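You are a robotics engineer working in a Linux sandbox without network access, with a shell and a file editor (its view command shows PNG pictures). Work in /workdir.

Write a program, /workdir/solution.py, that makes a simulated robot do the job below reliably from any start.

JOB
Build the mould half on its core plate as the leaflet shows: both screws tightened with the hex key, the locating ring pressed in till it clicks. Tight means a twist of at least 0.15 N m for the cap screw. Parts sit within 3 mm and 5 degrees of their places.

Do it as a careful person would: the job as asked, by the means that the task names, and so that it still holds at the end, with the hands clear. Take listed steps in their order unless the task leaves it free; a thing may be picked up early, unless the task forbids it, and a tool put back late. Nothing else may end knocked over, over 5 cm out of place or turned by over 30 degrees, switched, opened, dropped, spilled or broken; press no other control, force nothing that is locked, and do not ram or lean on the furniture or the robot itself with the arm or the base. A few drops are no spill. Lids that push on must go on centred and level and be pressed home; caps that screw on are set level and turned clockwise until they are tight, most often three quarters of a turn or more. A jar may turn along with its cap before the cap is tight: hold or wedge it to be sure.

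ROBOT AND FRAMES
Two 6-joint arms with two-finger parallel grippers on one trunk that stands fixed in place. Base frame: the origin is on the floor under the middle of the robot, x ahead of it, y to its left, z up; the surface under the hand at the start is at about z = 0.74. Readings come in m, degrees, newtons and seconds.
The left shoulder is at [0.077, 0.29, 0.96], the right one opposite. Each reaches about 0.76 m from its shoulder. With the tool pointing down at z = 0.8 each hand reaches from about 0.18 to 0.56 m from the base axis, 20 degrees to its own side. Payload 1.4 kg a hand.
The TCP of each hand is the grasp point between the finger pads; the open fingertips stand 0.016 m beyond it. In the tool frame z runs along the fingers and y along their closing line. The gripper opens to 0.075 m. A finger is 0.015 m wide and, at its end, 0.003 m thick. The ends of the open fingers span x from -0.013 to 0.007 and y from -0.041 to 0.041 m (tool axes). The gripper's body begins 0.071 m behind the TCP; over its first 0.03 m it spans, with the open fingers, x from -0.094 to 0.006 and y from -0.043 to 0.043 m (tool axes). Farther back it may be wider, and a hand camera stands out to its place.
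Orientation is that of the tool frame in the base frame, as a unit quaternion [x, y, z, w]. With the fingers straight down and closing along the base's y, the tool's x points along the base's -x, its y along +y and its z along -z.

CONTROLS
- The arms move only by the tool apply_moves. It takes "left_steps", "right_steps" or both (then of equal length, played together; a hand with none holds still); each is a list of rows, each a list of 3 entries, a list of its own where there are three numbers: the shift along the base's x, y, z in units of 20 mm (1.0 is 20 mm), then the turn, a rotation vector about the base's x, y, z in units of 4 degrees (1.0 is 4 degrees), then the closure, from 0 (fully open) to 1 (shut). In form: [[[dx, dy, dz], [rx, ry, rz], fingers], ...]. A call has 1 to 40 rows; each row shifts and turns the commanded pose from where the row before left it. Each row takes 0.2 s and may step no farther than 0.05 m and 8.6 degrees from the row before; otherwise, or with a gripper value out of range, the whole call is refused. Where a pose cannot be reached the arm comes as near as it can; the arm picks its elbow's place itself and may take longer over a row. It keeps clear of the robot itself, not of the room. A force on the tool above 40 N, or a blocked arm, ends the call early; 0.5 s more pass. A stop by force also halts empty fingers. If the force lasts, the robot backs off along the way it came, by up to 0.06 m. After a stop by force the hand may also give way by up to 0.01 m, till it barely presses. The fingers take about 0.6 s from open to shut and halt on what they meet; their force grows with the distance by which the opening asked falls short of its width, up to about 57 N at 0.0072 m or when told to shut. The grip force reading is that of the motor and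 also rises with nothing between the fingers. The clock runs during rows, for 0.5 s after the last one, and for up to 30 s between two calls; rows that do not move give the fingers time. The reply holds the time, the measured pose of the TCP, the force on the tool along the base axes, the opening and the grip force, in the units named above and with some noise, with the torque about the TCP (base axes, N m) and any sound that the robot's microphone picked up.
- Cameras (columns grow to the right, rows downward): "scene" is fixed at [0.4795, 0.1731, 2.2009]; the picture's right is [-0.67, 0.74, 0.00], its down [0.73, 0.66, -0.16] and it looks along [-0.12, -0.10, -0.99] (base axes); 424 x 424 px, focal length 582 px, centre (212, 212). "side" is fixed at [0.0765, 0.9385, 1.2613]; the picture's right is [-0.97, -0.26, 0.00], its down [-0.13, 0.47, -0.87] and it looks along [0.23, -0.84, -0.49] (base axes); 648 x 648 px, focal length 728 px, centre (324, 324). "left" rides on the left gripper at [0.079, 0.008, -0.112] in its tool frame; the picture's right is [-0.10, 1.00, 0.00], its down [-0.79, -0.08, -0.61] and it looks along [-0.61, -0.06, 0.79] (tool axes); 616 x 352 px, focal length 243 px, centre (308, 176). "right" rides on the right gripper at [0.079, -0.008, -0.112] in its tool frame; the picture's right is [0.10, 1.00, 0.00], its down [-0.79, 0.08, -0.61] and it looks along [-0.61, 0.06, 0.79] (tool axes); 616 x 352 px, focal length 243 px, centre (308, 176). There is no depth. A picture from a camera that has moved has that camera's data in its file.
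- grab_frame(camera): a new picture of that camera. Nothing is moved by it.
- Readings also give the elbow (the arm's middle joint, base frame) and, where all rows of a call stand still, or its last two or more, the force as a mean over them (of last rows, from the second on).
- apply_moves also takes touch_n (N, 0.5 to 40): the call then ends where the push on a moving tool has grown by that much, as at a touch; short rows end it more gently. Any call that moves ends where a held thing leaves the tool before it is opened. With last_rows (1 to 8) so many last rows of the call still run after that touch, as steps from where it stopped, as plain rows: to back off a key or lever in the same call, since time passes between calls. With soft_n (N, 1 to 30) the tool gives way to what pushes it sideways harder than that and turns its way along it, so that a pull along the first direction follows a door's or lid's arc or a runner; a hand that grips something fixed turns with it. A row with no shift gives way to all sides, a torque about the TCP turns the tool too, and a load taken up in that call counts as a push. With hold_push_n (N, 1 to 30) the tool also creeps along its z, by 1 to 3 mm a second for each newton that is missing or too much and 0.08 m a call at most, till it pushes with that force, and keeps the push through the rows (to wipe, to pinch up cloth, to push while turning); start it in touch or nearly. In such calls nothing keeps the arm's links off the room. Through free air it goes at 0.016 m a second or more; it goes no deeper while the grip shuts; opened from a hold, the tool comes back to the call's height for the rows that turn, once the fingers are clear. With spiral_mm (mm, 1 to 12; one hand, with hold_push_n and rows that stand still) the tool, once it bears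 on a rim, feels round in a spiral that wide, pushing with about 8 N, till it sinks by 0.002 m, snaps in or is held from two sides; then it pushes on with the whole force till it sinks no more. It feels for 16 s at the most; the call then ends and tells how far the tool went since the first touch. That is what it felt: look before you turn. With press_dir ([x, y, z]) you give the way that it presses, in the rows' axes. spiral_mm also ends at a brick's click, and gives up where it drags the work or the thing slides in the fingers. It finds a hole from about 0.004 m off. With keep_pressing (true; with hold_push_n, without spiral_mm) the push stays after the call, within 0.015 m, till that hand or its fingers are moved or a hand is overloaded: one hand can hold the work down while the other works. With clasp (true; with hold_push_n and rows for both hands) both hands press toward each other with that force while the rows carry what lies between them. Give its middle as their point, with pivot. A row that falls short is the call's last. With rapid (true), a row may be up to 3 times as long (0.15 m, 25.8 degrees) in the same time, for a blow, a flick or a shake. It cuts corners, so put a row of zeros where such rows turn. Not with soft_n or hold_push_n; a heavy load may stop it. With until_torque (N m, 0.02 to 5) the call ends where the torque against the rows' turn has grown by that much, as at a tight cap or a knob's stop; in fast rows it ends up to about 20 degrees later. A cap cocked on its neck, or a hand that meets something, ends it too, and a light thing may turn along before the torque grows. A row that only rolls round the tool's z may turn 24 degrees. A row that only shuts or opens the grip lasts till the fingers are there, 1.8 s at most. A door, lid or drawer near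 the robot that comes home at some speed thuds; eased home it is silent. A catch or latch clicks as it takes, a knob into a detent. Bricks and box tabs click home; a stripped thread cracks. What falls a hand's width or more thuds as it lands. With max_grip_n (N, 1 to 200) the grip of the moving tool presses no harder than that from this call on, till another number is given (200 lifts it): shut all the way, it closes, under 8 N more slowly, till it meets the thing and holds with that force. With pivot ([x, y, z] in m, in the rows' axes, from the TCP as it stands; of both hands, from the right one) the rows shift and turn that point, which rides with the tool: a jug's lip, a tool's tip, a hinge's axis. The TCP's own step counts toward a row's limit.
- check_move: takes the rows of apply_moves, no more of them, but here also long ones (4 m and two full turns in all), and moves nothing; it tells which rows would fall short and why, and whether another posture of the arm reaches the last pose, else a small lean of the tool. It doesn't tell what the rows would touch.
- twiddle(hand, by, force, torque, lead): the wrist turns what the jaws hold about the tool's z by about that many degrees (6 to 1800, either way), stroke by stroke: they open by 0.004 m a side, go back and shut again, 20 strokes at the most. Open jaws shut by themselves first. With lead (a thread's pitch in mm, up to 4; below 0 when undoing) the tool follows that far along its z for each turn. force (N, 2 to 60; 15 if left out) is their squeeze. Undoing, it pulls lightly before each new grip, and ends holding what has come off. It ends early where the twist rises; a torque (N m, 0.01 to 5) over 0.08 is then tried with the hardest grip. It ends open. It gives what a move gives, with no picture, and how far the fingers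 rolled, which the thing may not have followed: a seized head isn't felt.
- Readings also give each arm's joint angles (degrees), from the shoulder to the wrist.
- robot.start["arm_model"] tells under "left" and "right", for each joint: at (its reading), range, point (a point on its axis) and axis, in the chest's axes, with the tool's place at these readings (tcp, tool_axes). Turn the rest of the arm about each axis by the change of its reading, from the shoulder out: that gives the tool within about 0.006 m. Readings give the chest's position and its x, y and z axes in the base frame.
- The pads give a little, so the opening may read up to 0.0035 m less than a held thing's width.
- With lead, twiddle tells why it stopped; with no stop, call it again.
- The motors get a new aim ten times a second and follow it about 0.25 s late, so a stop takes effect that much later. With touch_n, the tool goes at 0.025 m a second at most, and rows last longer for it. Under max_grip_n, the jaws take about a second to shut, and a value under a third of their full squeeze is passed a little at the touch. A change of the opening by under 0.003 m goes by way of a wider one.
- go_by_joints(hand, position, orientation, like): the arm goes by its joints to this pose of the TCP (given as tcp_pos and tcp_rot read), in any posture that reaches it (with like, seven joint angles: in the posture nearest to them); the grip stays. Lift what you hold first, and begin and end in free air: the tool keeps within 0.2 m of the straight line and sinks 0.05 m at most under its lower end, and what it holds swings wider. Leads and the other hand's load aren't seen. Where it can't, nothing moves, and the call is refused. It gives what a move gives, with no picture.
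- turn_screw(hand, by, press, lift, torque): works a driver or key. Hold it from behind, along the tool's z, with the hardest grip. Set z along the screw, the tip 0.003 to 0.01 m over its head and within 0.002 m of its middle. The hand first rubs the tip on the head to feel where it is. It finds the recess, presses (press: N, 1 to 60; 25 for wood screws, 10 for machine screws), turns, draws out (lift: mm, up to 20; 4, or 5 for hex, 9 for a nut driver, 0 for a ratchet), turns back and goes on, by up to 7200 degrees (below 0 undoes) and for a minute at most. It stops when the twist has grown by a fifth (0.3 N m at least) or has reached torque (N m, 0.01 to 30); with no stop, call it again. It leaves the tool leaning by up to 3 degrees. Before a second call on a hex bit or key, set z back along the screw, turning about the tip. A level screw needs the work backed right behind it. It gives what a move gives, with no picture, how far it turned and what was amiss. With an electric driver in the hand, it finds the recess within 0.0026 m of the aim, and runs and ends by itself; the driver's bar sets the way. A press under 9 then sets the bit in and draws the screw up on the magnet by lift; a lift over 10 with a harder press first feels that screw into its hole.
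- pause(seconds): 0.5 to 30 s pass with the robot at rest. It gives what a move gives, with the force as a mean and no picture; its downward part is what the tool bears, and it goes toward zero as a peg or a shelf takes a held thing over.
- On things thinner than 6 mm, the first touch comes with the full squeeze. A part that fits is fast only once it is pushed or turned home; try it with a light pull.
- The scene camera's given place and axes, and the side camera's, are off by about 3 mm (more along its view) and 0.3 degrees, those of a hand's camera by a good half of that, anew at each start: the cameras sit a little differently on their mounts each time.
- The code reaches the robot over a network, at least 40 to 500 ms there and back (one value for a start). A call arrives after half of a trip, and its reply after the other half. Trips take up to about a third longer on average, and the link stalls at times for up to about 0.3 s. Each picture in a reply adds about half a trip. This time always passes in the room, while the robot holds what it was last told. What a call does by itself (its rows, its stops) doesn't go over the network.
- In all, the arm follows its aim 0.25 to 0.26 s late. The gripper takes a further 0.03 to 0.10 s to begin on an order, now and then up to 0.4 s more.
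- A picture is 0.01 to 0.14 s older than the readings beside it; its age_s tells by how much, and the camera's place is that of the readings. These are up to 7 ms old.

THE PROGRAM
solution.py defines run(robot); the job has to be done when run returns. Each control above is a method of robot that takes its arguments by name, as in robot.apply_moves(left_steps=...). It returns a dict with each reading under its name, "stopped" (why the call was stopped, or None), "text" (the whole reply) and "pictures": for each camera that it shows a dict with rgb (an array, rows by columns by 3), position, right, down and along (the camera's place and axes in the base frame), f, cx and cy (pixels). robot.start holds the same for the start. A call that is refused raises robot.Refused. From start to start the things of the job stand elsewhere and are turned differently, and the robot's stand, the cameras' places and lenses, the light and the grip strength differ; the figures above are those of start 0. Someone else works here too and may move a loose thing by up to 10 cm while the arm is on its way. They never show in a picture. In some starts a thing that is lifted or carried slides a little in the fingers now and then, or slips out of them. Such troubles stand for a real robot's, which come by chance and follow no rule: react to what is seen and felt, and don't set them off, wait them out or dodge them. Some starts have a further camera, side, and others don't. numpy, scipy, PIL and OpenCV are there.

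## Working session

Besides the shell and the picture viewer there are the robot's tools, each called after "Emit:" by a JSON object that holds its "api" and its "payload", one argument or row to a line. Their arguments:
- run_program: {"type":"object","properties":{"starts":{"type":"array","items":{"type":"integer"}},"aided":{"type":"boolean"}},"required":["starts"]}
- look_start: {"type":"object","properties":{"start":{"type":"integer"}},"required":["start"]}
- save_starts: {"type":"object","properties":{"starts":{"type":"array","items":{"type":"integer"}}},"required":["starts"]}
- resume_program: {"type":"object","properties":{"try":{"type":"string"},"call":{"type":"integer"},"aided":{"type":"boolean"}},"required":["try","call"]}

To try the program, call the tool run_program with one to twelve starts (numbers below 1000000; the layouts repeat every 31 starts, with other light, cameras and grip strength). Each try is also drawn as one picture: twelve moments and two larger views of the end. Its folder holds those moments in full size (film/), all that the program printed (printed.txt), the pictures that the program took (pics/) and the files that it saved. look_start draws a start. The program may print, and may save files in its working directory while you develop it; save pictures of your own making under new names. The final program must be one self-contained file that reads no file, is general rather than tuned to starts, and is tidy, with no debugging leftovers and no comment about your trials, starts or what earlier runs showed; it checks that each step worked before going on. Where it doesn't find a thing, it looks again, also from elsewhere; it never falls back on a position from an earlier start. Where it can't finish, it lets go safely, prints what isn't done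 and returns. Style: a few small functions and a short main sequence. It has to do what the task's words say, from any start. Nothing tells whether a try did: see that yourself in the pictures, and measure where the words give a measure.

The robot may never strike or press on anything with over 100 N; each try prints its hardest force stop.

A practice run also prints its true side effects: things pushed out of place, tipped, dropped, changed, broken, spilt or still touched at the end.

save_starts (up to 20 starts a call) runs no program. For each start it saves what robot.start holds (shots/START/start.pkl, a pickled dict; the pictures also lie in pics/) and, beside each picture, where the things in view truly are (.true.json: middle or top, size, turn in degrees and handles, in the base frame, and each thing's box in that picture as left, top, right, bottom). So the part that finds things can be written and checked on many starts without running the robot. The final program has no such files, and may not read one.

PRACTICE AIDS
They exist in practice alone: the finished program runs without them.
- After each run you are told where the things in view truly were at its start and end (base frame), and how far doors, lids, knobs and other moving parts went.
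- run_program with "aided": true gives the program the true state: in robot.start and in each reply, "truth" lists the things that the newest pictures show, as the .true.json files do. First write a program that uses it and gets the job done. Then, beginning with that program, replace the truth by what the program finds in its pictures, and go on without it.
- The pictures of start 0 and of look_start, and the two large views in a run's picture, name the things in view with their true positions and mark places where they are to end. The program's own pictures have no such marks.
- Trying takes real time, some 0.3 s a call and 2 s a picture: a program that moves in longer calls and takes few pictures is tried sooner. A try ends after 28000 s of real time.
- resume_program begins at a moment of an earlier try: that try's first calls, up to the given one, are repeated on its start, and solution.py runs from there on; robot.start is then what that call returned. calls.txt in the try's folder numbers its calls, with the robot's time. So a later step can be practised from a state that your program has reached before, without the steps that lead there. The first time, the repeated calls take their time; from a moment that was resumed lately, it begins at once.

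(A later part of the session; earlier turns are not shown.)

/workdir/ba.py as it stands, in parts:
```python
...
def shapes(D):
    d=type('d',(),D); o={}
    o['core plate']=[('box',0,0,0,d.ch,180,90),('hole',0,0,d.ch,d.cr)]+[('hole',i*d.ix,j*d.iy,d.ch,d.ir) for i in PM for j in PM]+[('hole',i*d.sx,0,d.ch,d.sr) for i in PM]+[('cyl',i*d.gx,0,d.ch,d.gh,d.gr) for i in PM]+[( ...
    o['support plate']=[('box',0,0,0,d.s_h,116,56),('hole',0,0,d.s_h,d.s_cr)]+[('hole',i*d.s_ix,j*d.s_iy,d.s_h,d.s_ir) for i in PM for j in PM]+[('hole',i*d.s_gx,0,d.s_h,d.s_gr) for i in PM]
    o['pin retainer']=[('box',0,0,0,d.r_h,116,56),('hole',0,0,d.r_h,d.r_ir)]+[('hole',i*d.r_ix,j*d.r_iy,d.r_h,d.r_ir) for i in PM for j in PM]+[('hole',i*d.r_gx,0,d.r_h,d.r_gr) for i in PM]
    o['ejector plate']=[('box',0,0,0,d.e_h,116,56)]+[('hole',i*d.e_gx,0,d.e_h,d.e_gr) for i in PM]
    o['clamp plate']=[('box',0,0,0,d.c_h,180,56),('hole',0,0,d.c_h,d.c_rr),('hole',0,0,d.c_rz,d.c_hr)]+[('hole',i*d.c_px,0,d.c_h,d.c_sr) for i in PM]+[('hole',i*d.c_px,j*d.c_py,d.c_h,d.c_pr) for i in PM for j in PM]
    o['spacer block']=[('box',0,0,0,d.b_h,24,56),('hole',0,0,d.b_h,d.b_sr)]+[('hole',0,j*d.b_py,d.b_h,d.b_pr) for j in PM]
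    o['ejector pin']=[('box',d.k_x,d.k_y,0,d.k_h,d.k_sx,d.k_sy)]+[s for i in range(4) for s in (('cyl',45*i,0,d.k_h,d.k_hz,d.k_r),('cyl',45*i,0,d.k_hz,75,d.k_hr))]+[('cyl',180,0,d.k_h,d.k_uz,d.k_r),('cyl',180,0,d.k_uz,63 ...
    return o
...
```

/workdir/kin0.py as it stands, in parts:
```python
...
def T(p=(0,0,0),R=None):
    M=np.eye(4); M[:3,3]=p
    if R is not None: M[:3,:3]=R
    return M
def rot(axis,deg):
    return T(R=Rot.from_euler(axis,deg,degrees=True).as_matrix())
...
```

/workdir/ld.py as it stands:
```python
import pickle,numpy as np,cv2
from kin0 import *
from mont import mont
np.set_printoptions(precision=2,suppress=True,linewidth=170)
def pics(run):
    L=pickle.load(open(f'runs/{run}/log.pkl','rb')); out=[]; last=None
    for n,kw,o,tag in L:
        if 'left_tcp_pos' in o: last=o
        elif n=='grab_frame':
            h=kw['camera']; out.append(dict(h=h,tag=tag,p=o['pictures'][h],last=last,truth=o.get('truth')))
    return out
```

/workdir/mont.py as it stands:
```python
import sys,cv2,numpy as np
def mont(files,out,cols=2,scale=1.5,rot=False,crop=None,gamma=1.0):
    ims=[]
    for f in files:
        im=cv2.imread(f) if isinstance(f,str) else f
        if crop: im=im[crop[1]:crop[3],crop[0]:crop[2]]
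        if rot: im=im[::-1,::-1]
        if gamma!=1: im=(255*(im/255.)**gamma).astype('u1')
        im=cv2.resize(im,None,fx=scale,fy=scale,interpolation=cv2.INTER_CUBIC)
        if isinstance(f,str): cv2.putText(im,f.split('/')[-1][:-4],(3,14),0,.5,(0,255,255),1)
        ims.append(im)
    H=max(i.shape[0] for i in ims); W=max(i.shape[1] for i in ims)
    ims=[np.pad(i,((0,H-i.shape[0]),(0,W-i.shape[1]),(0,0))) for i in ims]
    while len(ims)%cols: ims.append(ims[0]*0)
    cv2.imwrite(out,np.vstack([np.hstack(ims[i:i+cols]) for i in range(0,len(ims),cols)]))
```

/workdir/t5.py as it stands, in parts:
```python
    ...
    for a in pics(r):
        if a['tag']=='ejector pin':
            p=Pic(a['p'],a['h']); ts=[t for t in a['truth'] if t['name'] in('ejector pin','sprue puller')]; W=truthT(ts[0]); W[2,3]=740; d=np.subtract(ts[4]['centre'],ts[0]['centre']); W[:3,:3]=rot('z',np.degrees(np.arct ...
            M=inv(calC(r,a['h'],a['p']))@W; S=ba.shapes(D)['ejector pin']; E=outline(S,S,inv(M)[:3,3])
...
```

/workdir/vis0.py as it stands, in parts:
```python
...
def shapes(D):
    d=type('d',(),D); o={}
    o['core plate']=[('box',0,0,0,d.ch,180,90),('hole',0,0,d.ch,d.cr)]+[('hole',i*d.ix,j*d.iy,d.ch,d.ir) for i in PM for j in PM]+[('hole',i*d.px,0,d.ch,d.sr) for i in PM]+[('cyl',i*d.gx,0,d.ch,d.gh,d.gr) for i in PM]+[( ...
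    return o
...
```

View /workdir/v/a.png

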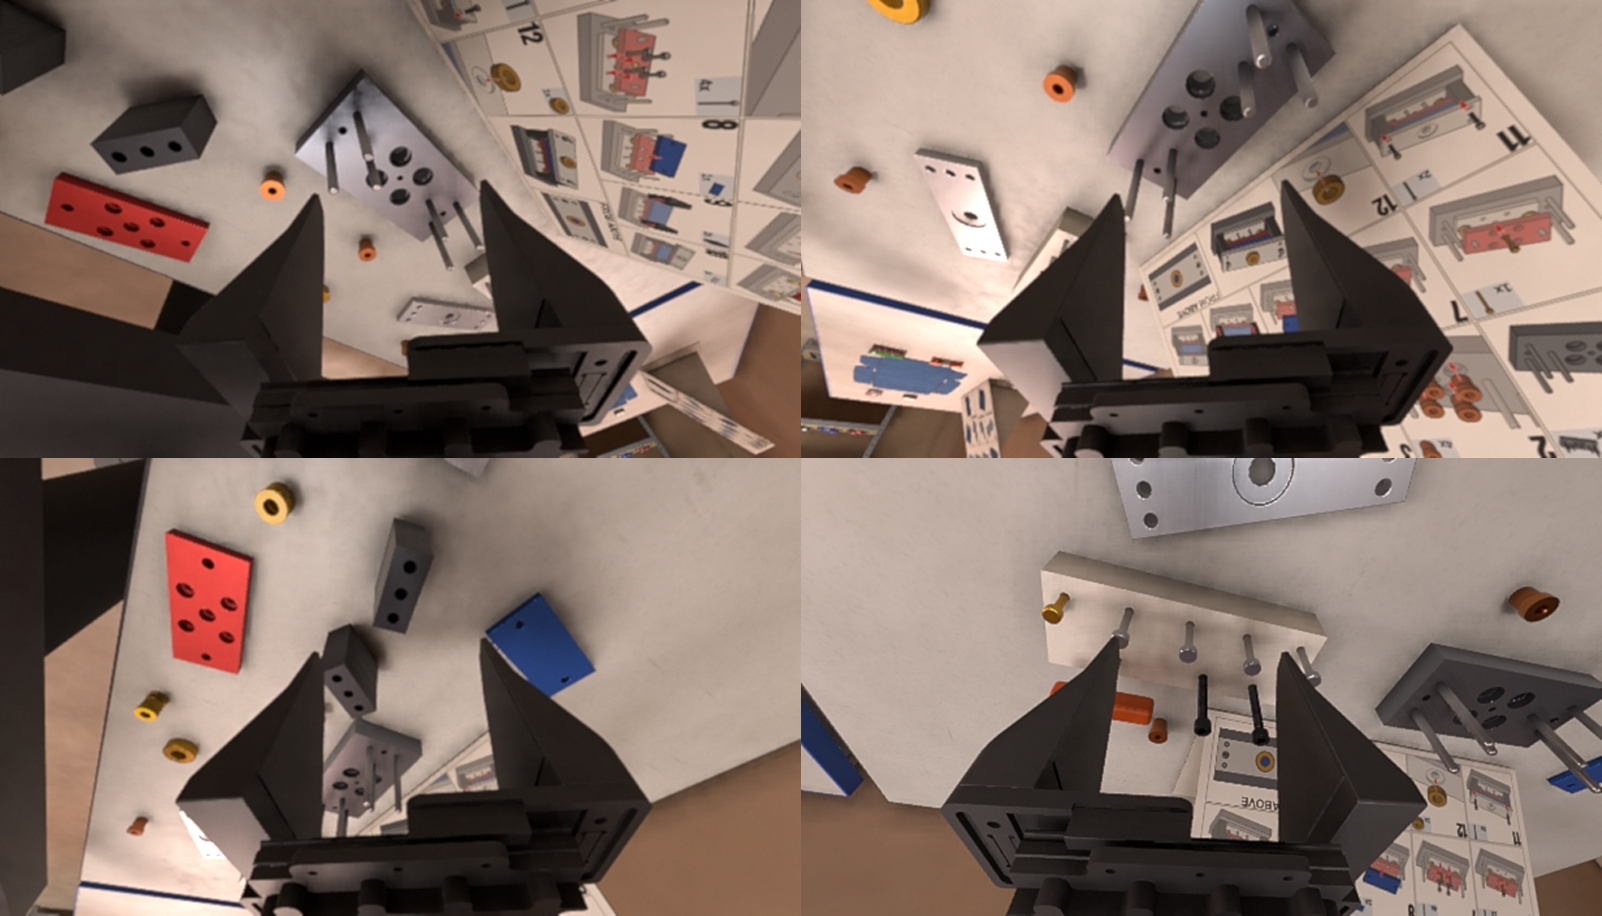

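View /workdir/v/b.png

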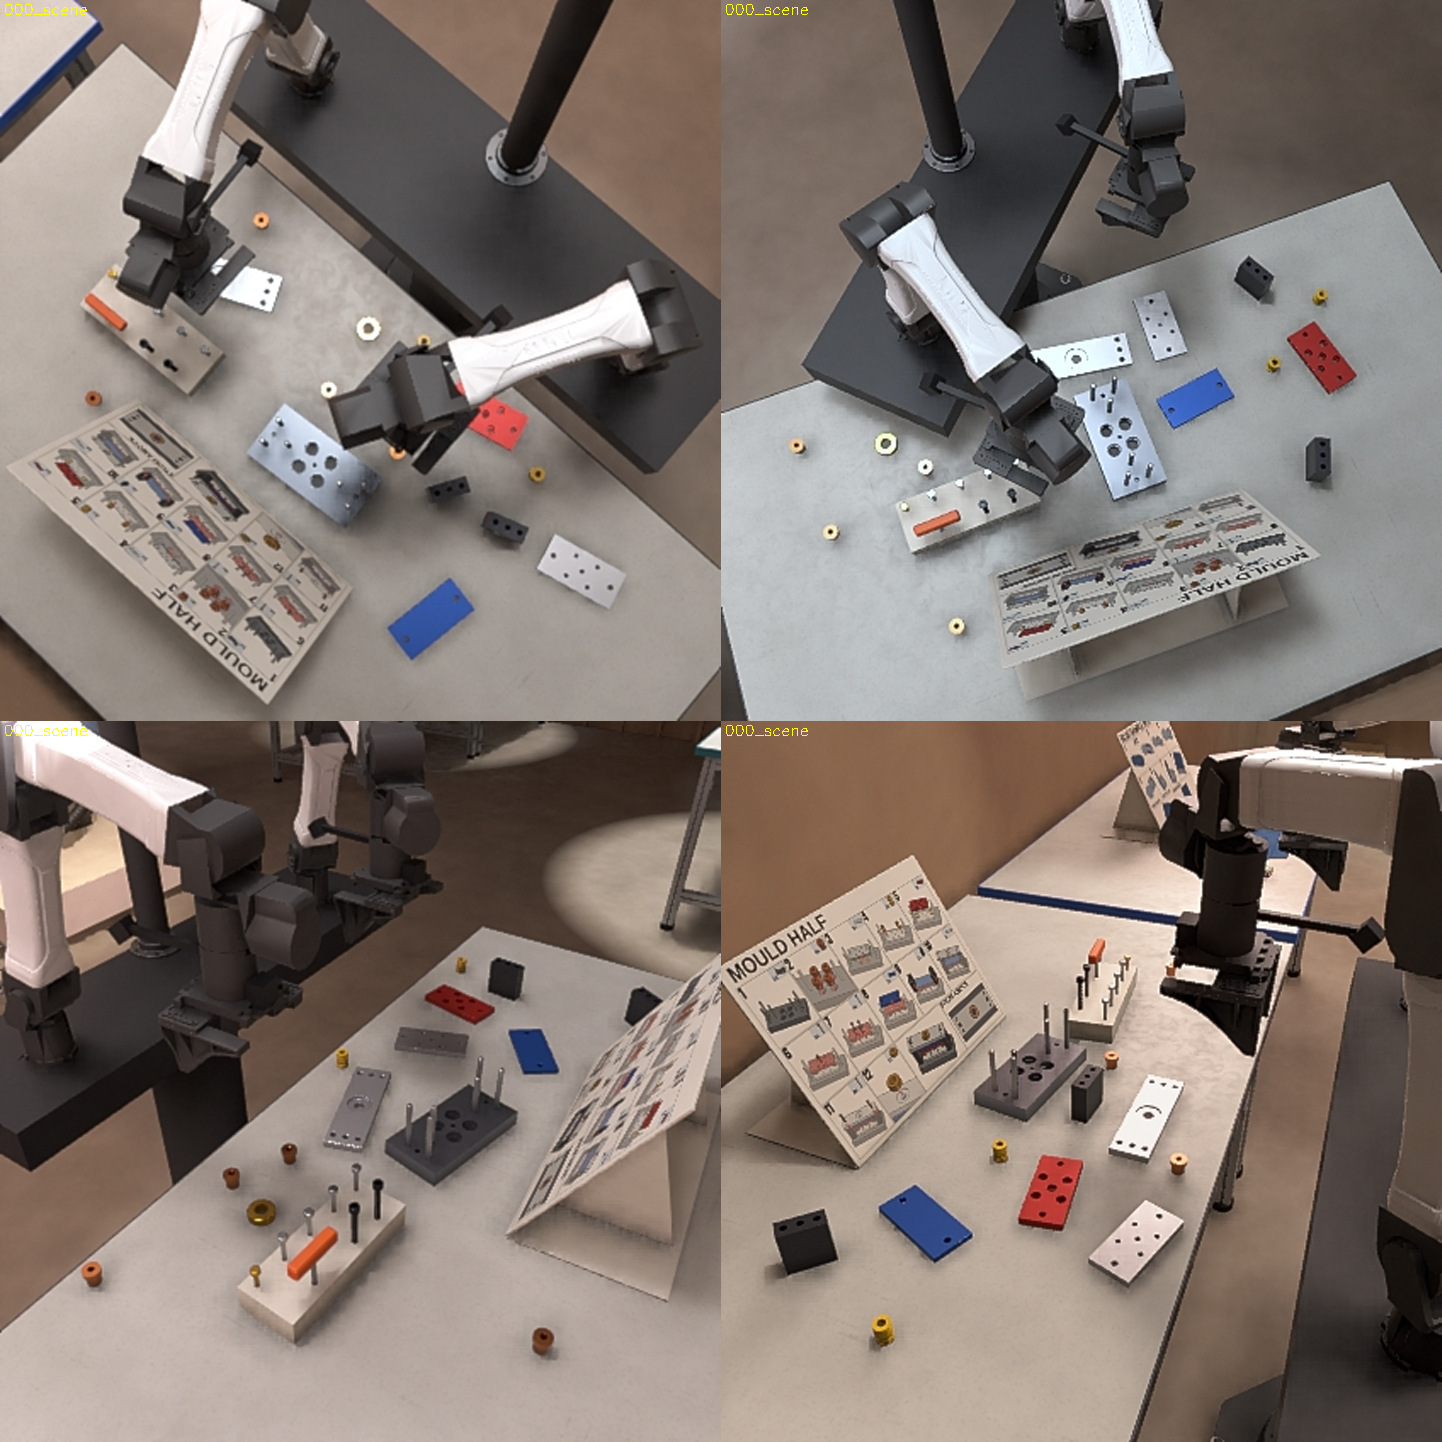

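```bash
cd /workdir && cat > t6.py <<'E'
from ld import *
ims=[]
for i in range(31):
    s=pickle.load(open(f'shots/{i}/start.pkl','rb'))
    ims.append(s['pictures']['left']['rgb'][...,::-1]); ims.append(s['pictures']['right']['rgb'][:,::-1,::-1])
m=np.median(ims,0).astype('u1')
P=[p for p in pics('006_start4') if p['h']=='left']
mont([m]+[P[i]['p']['rgb'][...,::-1] for i in (0,1,4)],'v/a.png',2,2.2,crop=(130,110,510,352),gamma=.55)
E
python t6.py; grep loop runs/006_start4/out.txt | cut -c1-60 | head -32; grep -v loop runs/006_start4/out.txt | cut -c1-130| sed -n 4,32p
```

```text
loop 1 [ 0.03 -0.3   0.38 -0.1   0.11 -0.68] [-0.01 -0.37  0
loop 2 [ 0.01 -0.2   0.24  0.21  0.    0.04] [-0.01 -0.37  0
loop 3 [ 0.18 -0.19  0.22  0.24  0.53  0.49] [ 0.19 -0.37  0
loop 4 [ 0.24 -0.15  0.2   0.55  0.61  0.44] [ 0.19 -0.17  0
loop 5 [ 0.28 -0.13  0.17  0.56  0.62  0.48] [ 0.29 -0.17  0
loop 6 [ 0.34  0.1  -0.17  1.12  0.76  0.86] [ 0.39  0.03 -0
loop 7 [ 0.38  0.1  -0.17  1.11  0.78  1.04] [ 0.39  0.03 -0
loop 8 [ 0.56  0.22 -0.23  1.41  1.37  1.4 ] [ 0.59  0.13 -0
loop 7 [ 0.63  0.27 -0.28  1.41  1.39  1.47] [ 0.59  0.23 -0
loop 6 [ 0.61  0.42 -0.51  1.48  1.37  1.35] [ 0.59  0.23 -0
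loop 5 [ 0.49  0.38 -0.46  1.33  0.94  0.89] [ 0.49  0.23 -0
loop 4 [ 0.5   0.4  -0.48  1.32  0.94  0.9 ] [ 0.49  0.23 -0
loop 3 [0.37 0.18 0.31 0.31 0.83 0.92] [0.39 0.13 0.28 0.39 
loop 2 [0.43 0.13 0.32 0.15 0.63 0.51] [0.39 0.03 0.38 0.19 
loop 1 [0.31 0.09 0.3  0.09 0.6  0.51] [0.29 0.03 0.38 0.19 
loop 0 [ 0.28  0.02  0.39 -0.12  0.4   0.13] [ 0.29  0.03  0
loop -1 [ 0.28  0.02  0.39 -0.12  0.4   0.13] [ 0.29  0.03  
loop -2 [-0.12  0.07  0.29 -0.38 -0.33 -0.07] [-0.11  0.03  
loop -3 [-0.18 -0.02  0.2  -0.39 -0.53 -0.47] [-0.21 -0.17  
loop -4 [-0.19 -0.14  0.36 -0.54 -0.56 -0.48] [-0.21 -0.17  
loop -5 [-0.3  -0.17  0.41 -0.75 -0.79 -1.04] [-0.31 -0.17  
loop -6 [-0.37 -0.13  0.24 -0.59 -0.91 -0.96] [-0.41 -0.27  
loop -7 [-0.54 -0.14  0.2  -0.7  -1.25 -1.46] [-0.51 -0.27  
loop -8 [-0.59 -0.23  0.31 -0.8  -1.4  -1.49] [-0.61 -0.27  
loop -7 [-0.55 -0.31  0.37 -0.92 -1.31 -1.46] [-0.61 -0.37  
loop -6 [-0.45 -0.62  1.04 -1.43 -1.2  -1.23] [-0.51 -0.67  
loop -5 [-0.45 -0.54  0.66 -0.87 -1.25 -1.26] [-0.51 -0.67  
loop -4 [-0.56 -0.56  0.62 -0.79 -0.87 -0.93] [-0.51 -0.57  
loop -3 [-0.43 -0.58  0.64 -0.8  -0.85 -0.91] [-0.41 -0.57  
loop -2 [-0.25 -0.56  0.62 -0.77 -0.43 -0.41] [-0.21 -0.57  
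loop -1 [-0.23 -0.43  0.44 -0.3  -0.19 -0.3 ] [-0.21 -0.47  
loop 0 [-0.25 -0.4   0.38 -0.26 -0.31 -0.42] [-0.21 -0.47  0
left dither 0 0 [419.  100.5 877.1] err [-1.    0.5  -2.9   0.12  0.23  0.11] F [3.8, -2.5, -0.1] w 0.0749 stop None t 45.3 real 0
left dither 0 0 [417.3 100.4 877. ] err [-2.7   0.4  -3.    0.35  0.52 -0.24] F [-1.5, 0.3, -0.3] w 0.0749 stop None t 47.0 real 1
left dither 0 0 [418.6  99.4 878.7] err [-1.4  -0.6  -1.3  -0.    0.14 -0.14] F [3.4, -2.3, 0.7] w 0.0749 stop None t 48.8 real 1.
left dither 0 0 [418.7  99.3 880.4] err [-1.3  -0.7   0.4  -0.13  0.04 -0.4 ] F [-1.2, -0.6, 0.2] w 0.0749 stop None t 50.5 real 1
left dither 0 0 [420.4  98.6 883.8] err [ 0.4  -1.4   3.8  -0.43 -0.58 -0.17] F [-0.4, 0.3, 1.0] w 0.0749 stop None t 52.2 real 1.
left dither 0.6 8 [418.9 100.3 880.2] err [-1.1   0.3   0.2   0.08  0.13  0.23] F [0.2, -0.1, -0.4] w 0.0749 stop None t 55.6 real
left dither 0.6 8 [419.2  99.5 880.1] err [-0.8  -0.5   0.1   0.02 -0.22 -0.13] F [0.6, 0.2, 1.0] w 0.0749 stop None t 58.9 real 1
left dither 0.6 8 [419.2 100.2 879.5] err [-0.8   0.2  -0.5   0.06  0.01  0.12] F [0.3, 0.0, -0.2] w 0.0749 stop None t 62.2 real 
left dither 0.6 8 [419.1 100.3 880.1] err [-0.9   0.3   0.1   0.2   0.09  0.13] F [-1.0, 0.7, 0.1] w 0.0749 stop None t 65.6 real 
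left dither 0.6 8 [419.3 100.5 880.6] err [-0.7   0.5   0.6   0.22 -0.28  0.11] F [0.2, -1.1, 0.7] w 0.0749 stop None t 68.9 real 
left dither 1.0 12 [420.1 100.6 879.2] err [ 0.1   0.6  -0.8   0.13 -0.12  0.24] F [-0.2, -0.3, -0.2] w 0.0749 stop None t 73.0 re
left dither 1.0 12 [418.8 100.4 879.6] err [-1.2   0.4  -0.4   0.16 -0.01  0.24] F [-1.5, 0.2, 0.5] w 0.0749 stop None t 77.2 real
left dither 1.0 12 [420.  100.2 879.8] err [ 0.    0.2  -0.2   0.03 -0.11  0.09] F [0.0, 0.0, -0.3] w 0.0749 stop None t 81.3 real
left dither 1.0 12 [419.9 100.6 880.3] err [-0.1   0.6   0.3   0.06  0.    0.09] F [-1.1, 0.5, -0.2] w 0.0749 stop None t 85.5 rea
left dither 1.0 12 [421.  100.  879.3] err [ 1.    0.   -0.7  -0.01 -0.2   0.23] F [0.6, -0.6, 0.5] w 0.0749 stop None t 89.6 real
left dither 0.6 16 [420.7 100.3 879.5] err [ 0.7   0.3  -0.5   0.12 -0.25 -0.01] F [0.0, -0.2, 0.8] w 0.0749 stop None t 94.5 real
left dither 0.6 16 [421.3 100.  879.4] err [ 1.3   0.   -0.6   0.11 -0.25  0.1 ] F [0.7, 0.6, 0.7] w 0.0749 stop None t 99.5 real 
left dither 0.6 16 [420.5  99.8 878.9] err [ 0.5  -0.2  -1.1   0.15 -0.01  0.35] F [-0.4, 0.2, 0.3] w 0.0749 stop None t 104.5 rea
left dither 0.6 16 [421.  100.  879.3] err [ 1.    0.   -0.7   0.11 -0.25  0.1 ] F [0.2, 0.1, -0.1] w 0.0749 stop None t 109.4 rea
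left dither 0.6 16 [420.6 100.2 878.6] err [ 0.6   0.2  -1.4   0.27 -0.04  0.25] F [-0.6, -0.2, 0.5] w 0.0749 stop None t 114.3 re
left above [421.4  99.8 882.5] err [ 1.4  -0.2   2.5  -0.3  -0.36  0.33] F [0.5, 0.7, 0.6] w 0.0749 stop None t 117.6 real 1.5
left above [420.8  99.4 880.8] err [ 0.8  -0.6   0.8   0.24 -0.28 -0.11] F [-0.5, -0.4, -0.1] w 0.0749 stop None t 121.0 real 2.1
left above [420.7  99.1 882.6] err [ 0.7  -0.9   2.6   0.08 -0.36  0.11] F [0.4, -0.5, 1.2] w 0.0749 stop None t 124.3 real 1.7
left above [421.2  99.4 882.1] err [ 1.2  -0.6   2.1   0.08 -0.36  0.11] F [0.4, -0.3, -0.5] w 0.0749 stop None t 127.6 real 1.9
left on [421.5  99.8 880.5] err [ 1.5  -0.2   2.5   0.08 -0.36  0.11] F [0.0, 0.0, 0.3] w 0.0749 stop None t 128.9 real 0.6
left on [421.2  99.3 879.1] err [ 1.2  -0.7   3.1  -0.06 -0.44  0.1 ] F [-0.1, -0.2, -0.2] w 0.0749 stop None t 130.3 real 0.7
left on [421.2  99.5 877.9] err [ 1.2  -0.5   3.9  -0.06 -0.44  0.1 ] F [0.1, -0.4, 0.4] w 0.0749 stop None t 131.6 real 0.9
left on [421.1  99.3 875.7] err [ 1.1  -0.7   3.7  -0.06 -0.44  0.1 ] F [-0.9, 0.4, 0.3] w 0.0749 stop None t 132.9 real 1.0
right go [331.  -62.5 979.6] err [ 1.   -2.5  -0.4  -0.17  0.08 -0.64] F [-2.3, -2.1, -0.7] w 0.0749 stop None t 136.8 real 2.3
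```

View /workdir/v/a.png

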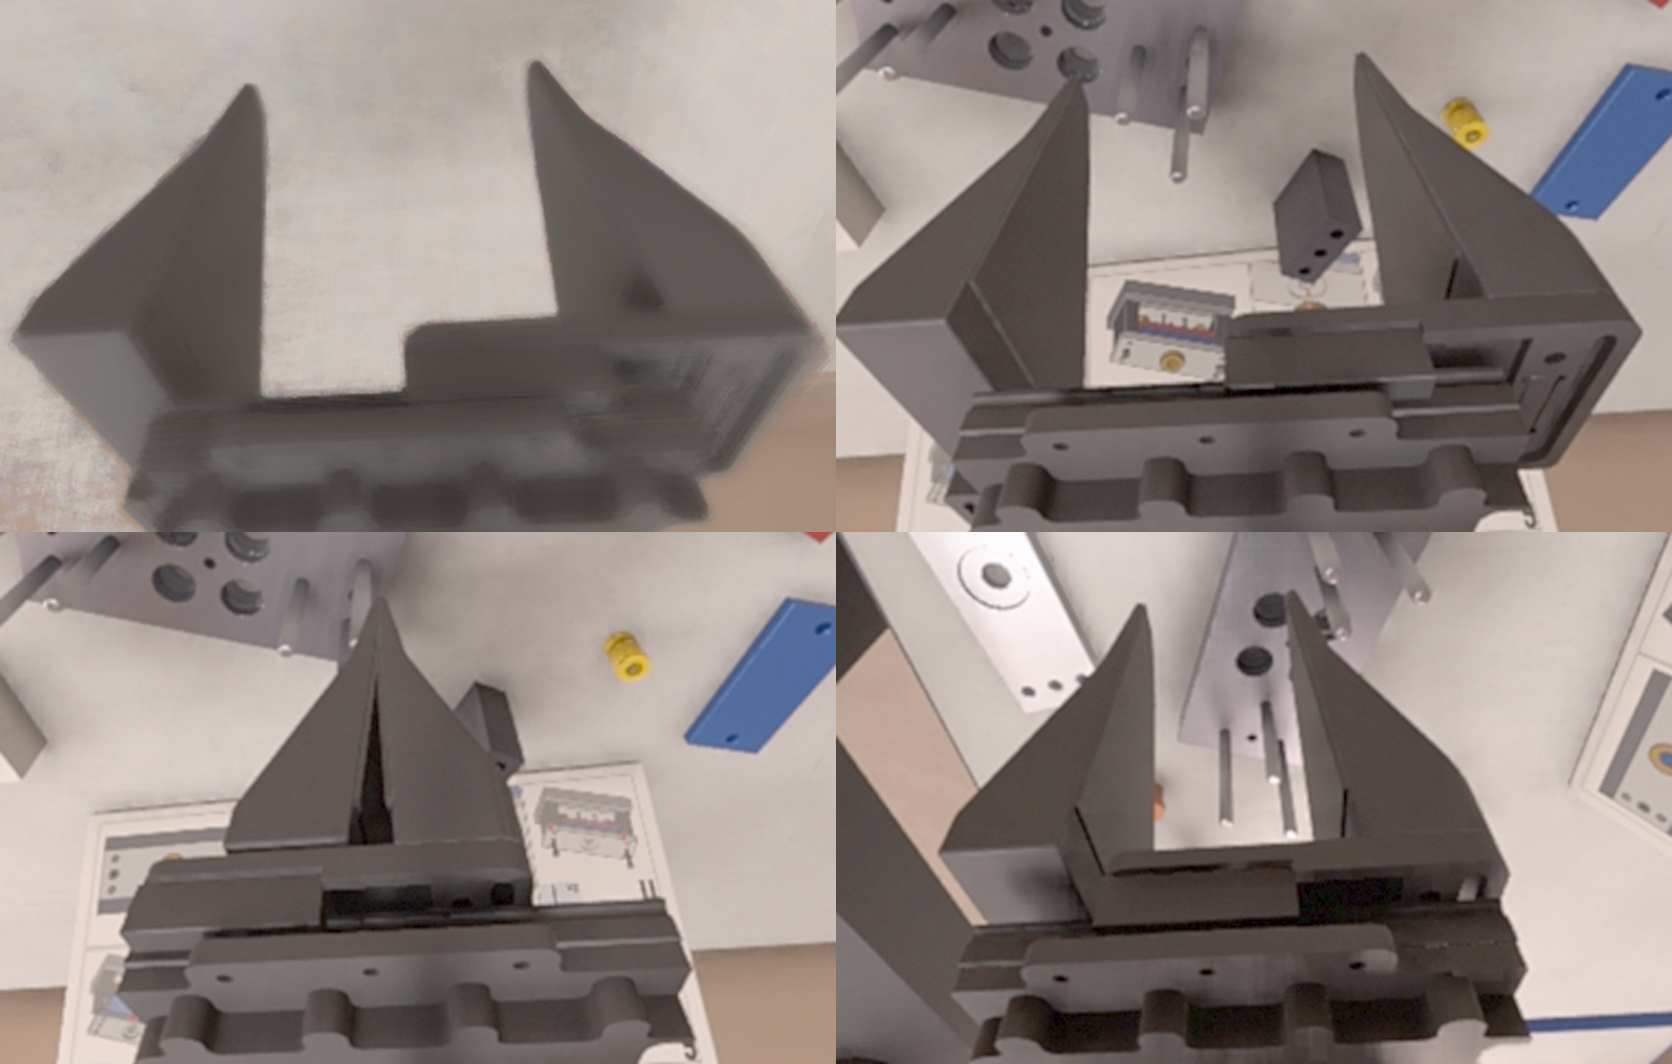

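```bash
cd /workdir && cat >> t6.py <<'E'
M=T((79.1,8,-112.4))@rot('z',95.6)@rot('x',-37.73)
def ray(u,v): return M[:3,:3]@[(u-307.5)/243.3,(v-175.5)/243.3,1]
def onp(u,v,k,c): d=ray(u,v); return M[:3,3]+d*(c-M[k,3])/d[k]
g=m.astype(float).mean(2)
for v in list(range(138,160,2))+list(range(160,256,6)):
    r=g[v,125:505]; th=(np.percentile(r,97)+25)/2; s=r<th; k=np.nonzero(s[1:]!=s[:-1])[0]; u=125+k+(th-r[k])/(r[k+1]-r[k])
    if len(u)==2: print(v,' '*50,onp(u[0],v,1,37.5),onp(u[1],v,0,6))
    if len(u)==4: print(v,onp(u[0],v,0,6),onp(u[1],v,1,-37.5),onp(u[2],v,1,37.5),onp(u[3],v,0,6))
E
python t6.py
```

```text
138                                                    [ 6.84 37.5  12.31] [ 6.   41.14 13.18]
140                                                    [ 4.03 37.5  14.93] [ 6.   41.49 10.77]
142                                                    [ 2.47 37.5  15.28] [ 6.   41.98  8.4 ]
144                                                    [ 0.97 37.5  15.47] [ 6.   42.43  6.1 ]
146                                                    [-0.59 37.5  15.73] [ 6.   42.69  3.88]
148 [  6.   -40.19  15.08] [  6.06 -37.5   14.55] [-1.86 37.5  15.48] [ 6.   43.12  1.7 ]
150 [  6.   -40.61  12.85] [  2.94 -37.5   17.27] [-3.17 37.5  15.28] [ 6.   43.51 -0.42]
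152 [  6.   -41.16  10.68] [  1.16 -37.5   17.77] [-3.94 37.5  14.2 ] [ 6.   43.75 -2.47]
154 [  6.   -41.54   8.55] [ -0.26 -37.5   17.64] [-5.25 37.5  13.97] [ 6.  44.2 -4.5]
156 [  6.   -42.03   6.47] [ -2.18 -37.5   18.26] [-5.96 37.5  12.81] [ 6.   44.59 -6.47]
158 [  6.   -42.4    4.43] [ -3.22 -37.5   17.51] [-7.14 37.5  12.38] [ 6.   44.82 -8.37]
160 [  6.   -42.66   2.42] [ -4.78 -37.5   17.53] [-8.2  37.5  11.74] [  6.    45.21 -10.25]
166 [  6.   -43.99  -3.27] [ -8.08 -37.5   15.49] [-10.67  37.5    8.84] [  6.    47.34 -15.77]
172 [  6.   -45.81  -8.53] [-11.25 -37.5   13.25] [-12.93  37.5    5.73] [  6.    49.64 -20.94]
178 [  6.   -47.22 -13.52] [-13.68 -37.5   10.06] [-14.31  37.5    1.59] [  6.    51.78 -25.75]
184 [  6.   -48.81 -18.2 ] [-16.6  -37.5    7.54] [-16.61  37.5   -1.26] [  6.    53.46 -30.2 ]
190 [  6.   -50.65 -22.57] [-17.72 -37.5    2.98] [-19.12  37.5   -3.8 ] [  6.    55.05 -34.38]
196 [  6.   -51.64 -26.79] [-20.43 -37.5    0.37] [-20.65  37.5   -7.37] [  6.    56.59 -38.3 ]
202 [  6.   -53.36 -30.71] [-21.95 -37.5   -3.46] [-22.15  37.5  -10.84] [  6.    58.13 -42.  ]
208 [  6.   -54.83 -34.44] [-24.25 -37.5   -6.37] [-23.97  37.5  -13.88] [  6.    59.57 -45.48]
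214 [  6.   -56.44 -37.97] [-25.99 -37.5   -9.73] [-26.27  37.5  -16.37] [  6.    60.59 -48.73]
220 [  6.   -58.14 -41.32] [-27.73 -37.5  -13.  ] [-28.59  37.5  -18.8 ] [  6.    61.18 -51.77]
226 [  6.   -59.27 -44.55] [-30.12 -37.5  -15.62] [-29.95  37.5  -22.03] [  6.    61.29 -54.62]
232 [  6.   -60.16 -47.65] [-31.64 -37.5  -18.9 ] [-31.31  37.5  -25.14] [  6.    61.26 -57.31]
238 [  6.   -61.44 -50.57] [-34.6  -37.5  -20.97] [-33.   37.5 -27.9] [  6.    61.49 -59.9 ]
244 [  6.   -62.38 -53.39] [-35.79 -37.5  -24.36] [-34.92  37.5  -30.43] [  6.    61.73 -62.36]
250 [  6.   -62.89 -56.11] [-38.23 -37.5  -26.75] [-36.52  37.5  -33.13] [  6.    61.78 -64.7 ]
```

```bash
mkdir -p /workdir/src && cd /workdir && cat > src/a_geometry.py <<'E'
"""Builds the mould half on its core plate.

One filter keeps the places of all things and the errors of both arms, from edges
in the pictures. Lengths are in mm, angles in degrees, poses are 4 x 4 matrices.
"""
import itertools

import cv2
import numpy as np
from numpy.linalg import inv, norm
from scipy.spatial import ConvexHull
from scipy.spatial.transform import Rotation

X, Y, Z = range(3)
BOTH = (1, -1)
RAD = np.pi / 180
TABLE = 740.0


class Trouble(Exception):
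    """A step did not work."""


# ---------------------------------------------------------------- poses

def shift(x=0.0, y=0.0, z=0.0):
    pose = np.zeros(np.broadcast(x, y, z).shape + (4, 4)) + np.eye(4)
    pose[..., X, 3], pose[..., Y, 3], pose[..., Z, 3] = x, y, z
    return pose


def turn(axis, degrees):
    angle = np.radians(degrees)
    pose = np.zeros(angle.shape + (4, 4)) + np.eye(4)
    i, j = (axis + 1) % 3, (axis + 2) % 3
    pose[..., i, i] = pose[..., j, j] = np.cos(angle)
    pose[..., j, i], pose[..., i, j] = np.sin(angle), -np.sin(angle)
    return pose


def twist(step):
    """The pose for a shift and a rotation vector."""
    step = np.asarray(step, float)
    pose = shift(*step[..., :3].T)
    pose[..., :3, :3] = Rotation.from_rotvec(step[..., 3:] * RAD).as_matrix()
    return pose


def gap(start, end):
    """The shift and rotation vector that lead from one pose to another, in the first one's axes."""
    step = inv(start) @ end
    return np.concatenate([step[..., :3, 3], Rotation.from_matrix(step[..., :3, :3]).as_rotvec() / RAD], -1)


def adjoint(pose):
    """Carries small twists from a pose's own axes into its parent's."""
    x, y, z = pose[:3, 3] * RAD
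    matrix = np.zeros((6, 6))
    matrix[:3, :3] = matrix[3:, 3:] = pose[:3, :3]
    matrix[:3, 3:] = [[0, -z, y], [z, 0, -x], [-y, x, 0]] @ pose[:3, :3]
    return matrix


def rotate(pose, vectors):
    return vectors @ pose[..., :3, :3].swapaxes(-1, -2)


def carry(pose, points):
    return rotate(pose, points) + pose[..., None, :3, 3]


# ---------------------------------------------------------------- shapes
# An edge point is a row: place, direction, and the radius of the rod whose outline it is.

def line(start, end, radius=0.0):
    way = np.subtract(end, start, dtype=float)
    count = max(1, round(norm(way)))
    places = start + np.outer((np.arange(count) + 0.5) / count, way)
    return np.c_[places, np.tile([*way / norm(way), radius], (count, 1))]


def circle(x, y, z, radius, count=None):
    angle = np.linspace(0, 2 * np.pi, count or round(6.3 * radius), endpoint=False)
    cos, sin, zero = np.cos(angle), np.sin(angle), 0 * angle
    return np.c_[x + radius * cos, y + radius * sin, z + zero, -sin, cos, zero, zero]


def holes(spots, z, radius):
    return [circle(x, y, z, radius) for x, y in spots]


def box(length, width, low, high, x=0.0, y=0.0):
    """A solid: its corners and its edges."""
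    corners = np.array([(x + i * length / 2, y + j * width / 2, z) for i in BOTH for j in BOTH for z in (low, high)])
    return corners, [line(a, b) for a, b in itertools.combinations(corners, 2) if np.sum(a != b) == 1]


def rod(radius, low, high, x=0.0, y=0.0):
    corners = np.vstack([circle(x, y, z, radius, 12)[:, :3] for z in (low, high)])
    sides = [line((x, y, low), (x, y, high), side * radius) for side in BOTH]
    return corners, sides + [circle(x, y, z, radius) for z in (low, high)]


class Shape:
    """Convex solids with further edges drawn on them; the origin is the middle of the foot."""

    def __init__(self, solids, marks=()):
        self.solids = [np.array(corners, float) for corners, _ in solids]
        self.corners = np.vstack(self.solids)
        self.size = np.ptp(self.corners, axis=0)
        edges = [edge for _, some in solids for edge in some] + list(marks)
        self.edges = np.random.default_rng(0).permutation(np.vstack(edges))
        planes = [np.unique(ConvexHull(c).equations.round(4), axis=0) for c in self.solids]
        self.planes = np.stack([np.resize(p, (max(map(len, planes)), 4)) for p in planes], 1).astype('f4')

    def hides(self, eye, points, margin):
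        """Which points this shape, grown by a margin, hides from an eye (all in its own axes)."""
        slope = self.planes[..., :3] @ (points - eye).T.astype('f4') + 1e-9
        reach = (margin - self.planes @ np.r_[eye, 1]).astype('f4')[..., None] / slope
        enters, leaves = np.where(slope < 0, reach, 0).max(0), np.where(slope > 0, reach, 1).min(0)
        return (enters < leaves).any(0)


CENTRE = [(0, 0)]
CAVITIES = [(17 * i, 16 * j) for i in BOTH for j in BOTH]
GUIDES = [(46 * i, 0) for i in BOTH]
PILLARS = [(74 * i, 18 * j) for i in BOTH for j in BOTH]
THREADS = [(74 * i, 0) for i in BOTH]


def leaflet_shape():
    """A sheet with a printed grid; it leans back along x from its lower edge."""
    def spot(up, across):
        return up * 0.5, 210 - across, up * 0.866 + 2
    steps = np.linspace(0, 304, 20)
    slabs = [([np.add(spot(up, across), (back, 0, 0)) for up in pair for across in (0, 420) for back in (0, 30)], [])
             for pair in zip(steps, steps[1:])]
    rows = [line(spot(up, 0), spot(up, 420)) for up in (0, 98, 187, 273, 304)]
    columns = [line(spot(0, across), spot(304, across)) for across in (0, 420)]
    return Shape(slabs, rows + columns)


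SHAPES = {
    'leaflet': leaflet_shape(),
    'core plate': Shape([box(180, 90, 0, 24)] + [rod(3.9, 24, 83.5, *s) for s in GUIDES]
                        + [rod(3.9, 24, 93.5, *s) for s in PILLARS],
                        holes(CAVITIES, 24, 11.2) + holes(CENTRE, 24, 3) + holes(THREADS, 24, 3.6)),
    'rack': Shape([box(210, 80, 0, 36, 90, 25)]),
    'clamp plate': Shape([box(180, 56, 0, 12)], holes(PILLARS + THREADS, 12, 4.6) + holes(CENTRE, 12, 19.1)),
    'pin retainer': Shape([box(116, 56, 0, 12)], holes(GUIDES, 12, 4.2) + holes(CAVITIES + CENTRE, 12, 6.55)),
    'ejector plate': Shape([box(116, 56, 0, 9)], holes(GUIDES, 9, 4.3)),
    'support plate': Shape([box(116, 56, 0, 10)], holes(GUIDES, 10, 4.2) + holes(CAVITIES + CENTRE, 10, 3.15)),
    'spacer block': Shape([box(24, 56, 0, 62)], holes([(0, -18), (0, 0), (0, 18)], 62, 4.2)),
    'locating ring': Shape([rod(19, 0, 12)], holes(CENTRE, 12, 8)),
    'core insert': Shape([rod(9, 0, 18), rod(11, 18, 23)], holes(CENTRE, 23, 3.2)),
    'return spring': Shape([rod(10, 0, 26)], holes(CENTRE, 26, 4.5)),
    'sprue puller': Shape([rod(2.9, 0, 52), rod(6, 52, 57)]),
    'ejector pin': Shape([rod(2.9, 0, 64), rod(6, 64, 69)]),
    'cap screw': Shape([rod(4, 0, 82), rod(6.5, 82, 90)]),
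    'hex key': Shape([rod(3, 0, 71), box(70, 16, 71, 87)]),
}
RACK_PLACES = {'ejector pin': [(0, 0, 6), (45, 0, 6), (90, 0, 6), (135, 0, 6)], 'sprue puller': [(180, 0, 6)],
               'cap screw': [(22.5, 50, 6), (67.5, 50, 6)], 'hex key': [(135, 50, 6)]}


E
cat > src/b_vision.py <<'E'
# ---------------------------------------------------------------- pictures

class Picture:
    """A camera's picture. Pixels are complex numbers; poses are given in the camera's axes."""

    def __init__(self, data):
        self.rgb = np.asarray(data['rgb'])
        self.focal, self.centre = data['f'], complex(data['cx'] - 0.5, data['cy'] - 0.5)
        self.told = shift(*np.multiply(data['position'], 1000))
        axes = np.transpose([data['right'], data['down'], data['along']])
        self.told[:3, :3] = Rotation.from_matrix(axes).as_matrix()
        image = cv2.GaussianBlur(self.rgb.astype('f4'), (0, 0), 0.5)
        self.slopes = [cv2.Scharr(image, -1, 1 - i, i, scale=1 / 32) for i in (0, 1)]
        across, down = self.slopes
        xx, yy, xy = (cv2.transform(p, np.ones((1, 3))) for p in (across * across, down * down, across * down))
        self.tensor = cv2.merge([xx - yy, 2 * xy, xx + yy])
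        self.grain = 3 + 4 * float(np.quantile(self.tensor[::4, ::4, 2], 0.4))
        self.fields = {}
        self.blockers = []

    def pixels(self, points):
        return self.centre + (points[..., X] + 1j * points[..., Y]) * (self.focal / np.maximum(points[..., Z], 1))

    def inside(self, pixels, border=3):
        rows, columns = self.rgb.shape[:2]
        return (abs(pixels.real - columns / 2) < columns / 2 - border) & (abs(pixels.imag - rows / 2) < rows / 2 - border)

    def trace(self, pose, edges):
        """The pixels of edge points, and their ways in pixels per mm."""
        points = carry(pose, edges[:, :3])
        pixels = self.pixels(points)
        return pixels, self.pixels(points + rotate(pose, edges[:, 3:6])) - pixels

    def field(self, blur):
        """Each pixel's doubled edge direction, of a length near 1 on clear edges."""
        if blur not in self.fields:
            tensor = cv2.GaussianBlur(self.tensor, (0, 0), blur)
            self.fields[blur] = tensor[..., :2] / -(tensor[..., 2:] + self.grain / blur)
        return self.fields[blur]

    def agreement(self, poses, edges, blur):
        """How well the picture's edges run along the given ones, for each pose."""
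        pixels, ways = self.trace(poses.astype('f4'), edges.astype('f4'))
        seen = sample(self.field(blur), pixels, cv2.INTER_NEAREST).view('c8')[..., 0]
        return (seen * ways.conj() / (ways + 1e-9)).real.mean(-1)

    def unblocked(self, points, skip=None):
        """Which points are in view, hidden by nothing that is known."""
        pixels = self.pixels(points)
        free = self.inside(pixels) & (points[:, Z] > 20)
        for owner, shape, back, margin, frame in self.blockers:
            near = free & (pixels.real > frame[0]) & (pixels.real < frame[1])
            near &= (pixels.imag > frame[2]) & (pixels.imag < frame[3])
            if owner is not skip and near.any():
                free[near] = ~shape.hides(back[:3, 3], carry(back, points[near]), margin)
        return free

    def block(self, owner, shape, pose, margin):
        pixels = self.pixels(carry(pose, shape.corners))
        frame = pixels.real.min() - 9, pixels.real.max() + 9, pixels.imag.min() - 9, pixels.imag.max() + 9
        self.blockers.append((owner, shape, inv(pose), margin, frame))

    def outline(self, shape, pose, skip=None, count=900):
        """The visible edge points of a shape, and their share of those that face the camera."""
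        edges, eye = shape.edges[:count].copy(), inv(pose)[:3, 3]
        aside = np.cross(edges[:, 3:6], edges[:, :3] - eye)
        room = (aside ** 2).sum(1) - edges[:, 6] ** 2
        edges[:, :3] += aside * (edges[:, 6] / np.sqrt(np.maximum(room, 1)))[:, None]
        edges = edges[(room > edges[:, 6] ** 2) & ~shape.hides(eye, edges[:, :3], -0.1)]
        free = self.unblocked(carry(pose, edges[:, :3]), skip)
        return edges[free], free.sum() / max(len(free), 1)

    def nearest_edges(self, pixels, normals, reach):
        """How far along each normal an edge lies, and how clear it is (0 to 1)."""
        steps = np.arange(-reach - 0.5, reach + 0.6, 0.5)
        across, down = (sample(s, pixels[:, None] + normals[:, None] * steps, cv2.INTER_CUBIC) for s in self.slopes)
        cos, sin = normals.real[:, None, None].astype('f4'), normals.imag[:, None, None].astype('f4')
        steep, askew = (np.sqrt(np.einsum('ijk,ijk->ij', s, s)) for s in (across * cos + down * sin, down * cos - across * sin))
        before, here, after = steep[:, :-2], steep[:, 1:-1], steep[:, 2:]
        peaks = (here >= before) & (here > after) & (here > 1.8 * askew[:, 1:-1])
        best = np.arange(len(pixels)), (peaks * np.sqrt(here) * np.exp(-(steps[1:-1] / reach) ** 2)).argmax(1)
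        before, here, after, found = before[best], here[best], after[best], peaks[best]
        between = found * 0.25 * (before - after) / np.minimum(before - 2 * here + after, -1e-6)
        return steps[best[1] + 1] + between, found * here ** 2 / (here ** 2 + self.grain)

    def leverage(self, pose, edges):
        """Edge pixels, normals, pixels per mm along them, and how a twist moves them along the normals."""
        pixels, ways = self.trace(pose, edges)
        normals = 1j * ways / (abs(ways) + 1e-9)
        outward = ((pixels - self.centre) * normals.conj()).real / self.focal
        depth = carry(pose, edges[:, :3])[:, Z:]
        pull = (np.c_[normals.real, normals.imag, -outward] * self.focal / depth) @ pose[:3, :3]
        return pixels, normals, abs(ways), np.c_[pull, np.cross(edges[:, :3], pull) * RAD]

    def search(self, pose, edges, spread):
        """The twist, among those likely under a covariance, that best lays the edges on the picture's."""
        root = np.linalg.cholesky(spread)
        doubt = np.quantile(norm(self.leverage(pose, edges)[3] @ root, axis=1), 0.8)
        random, best, scale = np.random.default_rng(0), np.zeros((1, 6)), 1.5
        while doubt * scale > 1.2:
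            count = int(np.clip(8 * (doubt * scale) ** 2, 120, 2500))
            tries = np.r_[best, np.resize(best, (count, 6)) + scale * random.normal(size=(count, 6)) @ root.T]
            score = self.agreement(pose @ twist(tries), edges, 2.0 if doubt * scale > 6 else 1.0)
            score -= 0.002 * ((tries @ inv(root).T) ** 2).sum(1)
            best, scale = tries[np.argsort(-score)[:max(3, count // 60)]], scale * 0.55
        return best[0]

    def match(self, shape, pose, spread, skip=None):
        """Fits a shape near a pose of a given covariance; None if too little of it is in view."""
        edges, share = self.outline(shape, pose, skip)
        if len(edges) < 25:
            return None
        step, prior = self.search(pose, edges[:130], spread), inv(spread)
        if norm(step) > 3:
            edges, share = self.outline(shape, pose @ twist(step), skip)
            if len(edges) < 25:
                return None
        for reach in (3.5, 2.5, 1.5, 1.5):
            pixels, normals, length, lever = self.leverage(pose @ twist(step), edges)
            offsets, clear = self.nearest_edges(pixels, normals, reach)
            change = np.zeros(6)
            for _ in range(3):
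                miss = offsets - lever @ change
                weight = 1.5 * clear * np.minimum(length, 1.5) / (1 + (3 * miss / reach) ** 2) ** 2
                gain = lever.T * weight @ lever
                change = np.linalg.solve(gain + prior, lever.T @ (weight * offsets) - prior @ step)
            step = step + change
        support = np.average(clear * (abs(miss) < 0.8), weights=length)
        return Match(step, gain, support, share, step @ prior @ step)


def sample(image, pixels, method):
    parts = [cv2.remap(image, part.real.astype('f4'), part.imag.astype('f4'), method)
             for part in np.split(pixels, range(30000, len(pixels), 30000))]
    return np.concatenate(parts)


Match = collections.namedtuple('Match', 'step gain support share surprise')


E
sed -i 's/^import itertools/import collections\nimport functools\nimport itertools/' src/a_geometry.py
python - <<'E'
import json
print(sorted({t['foot_top_z'][0] for i in range(31) for t in (lambda d: d if isinstance(d,list) else d['things'])(json.load(open(f'/workdir/shots/{i}/pics/000_scene.true.json'))) if t['name']=='core plate'}))
print(open('/workdir/shots/0/pics/000_scene.true.json').read()[:500])
import collections
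for i in (0,4): print(collections.Counter((t['name'],tuple(t['size'])) for t in (lambda d: d if isinstance(d,list) else d['things'])(json.load(open(f'/workdir/shots/{i}/pics/000_scene.true.json')))))
E
```

```text
[0.74]
{"time_s": 0.0, "things": [{"name": "core plate", "centre": [0.466, 0.077, 0.787], "size": [0.18, 0.09, 0.094], "yaw": 95.0, "tilt": 0, "foot_top_z": [0.74, 0.834], "box": [145, 237, 225, 311]}, {"name": "support plate", "centre": [0.32, 0.463, 0.745], "size": [0.116, 0.056, 0.01], "yaw": -77.0, "tilt": 0, "foot_top_z": [0.74, 0.75], "box": [315, 314, 368, 358]}, {"name": "pin retainer", "centre": [0.243, 0.212, 0.746], "size": [0.116, 0.056, 0.012], "yaw": -77.0, "tilt": 0, "foot_top_z": [0.74,
Counter({('core insert', (0.022, 0.022, 0.023)): 4, ('ejector pin', (0.012, 0.012, 0.069)): 4, ('core plate', (0.18, 0.09, 0.094)): 1, ('support plate', (0.116, 0.056, 0.01)): 1, ('pin retainer', (0.116, 0.056, 0.012)): 1, ('ejector plate', (0.116, 0.056, 0.009)): 1, ('clamp plate', (0.18, 0.056, 0.012)): 1, ('sprue puller', (0.012, 0.012, 0.057)): 1, ('return spring', (0.02, 0.019, 0.026)): 1, ('spacer block', (0.024, 0.056, 0.062)): 1})
Counter({('core insert', (0.022, 0.022, 0.023)): 4, ('ejector pin', (0.012, 0.012, 0.069)): 4, ('core plate', (0.18, 0.09, 0.094)): 1, ('support plate', (0.116, 0.056, 0.01)): 1, ('pin retainer', (0.116, 0.056, 0.012)): 1, ('ejector plate', (0.116, 0.056, 0.009)): 1, ('clamp plate', (0.18, 0.056, 0.012)): 1, ('sprue puller', (0.012, 0.012, 0.057)): 1, ('return spring', (0.02, 0.019, 0.026)): 1, ('spacer block', (0.024, 0.056, 0.062)): 1})
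```

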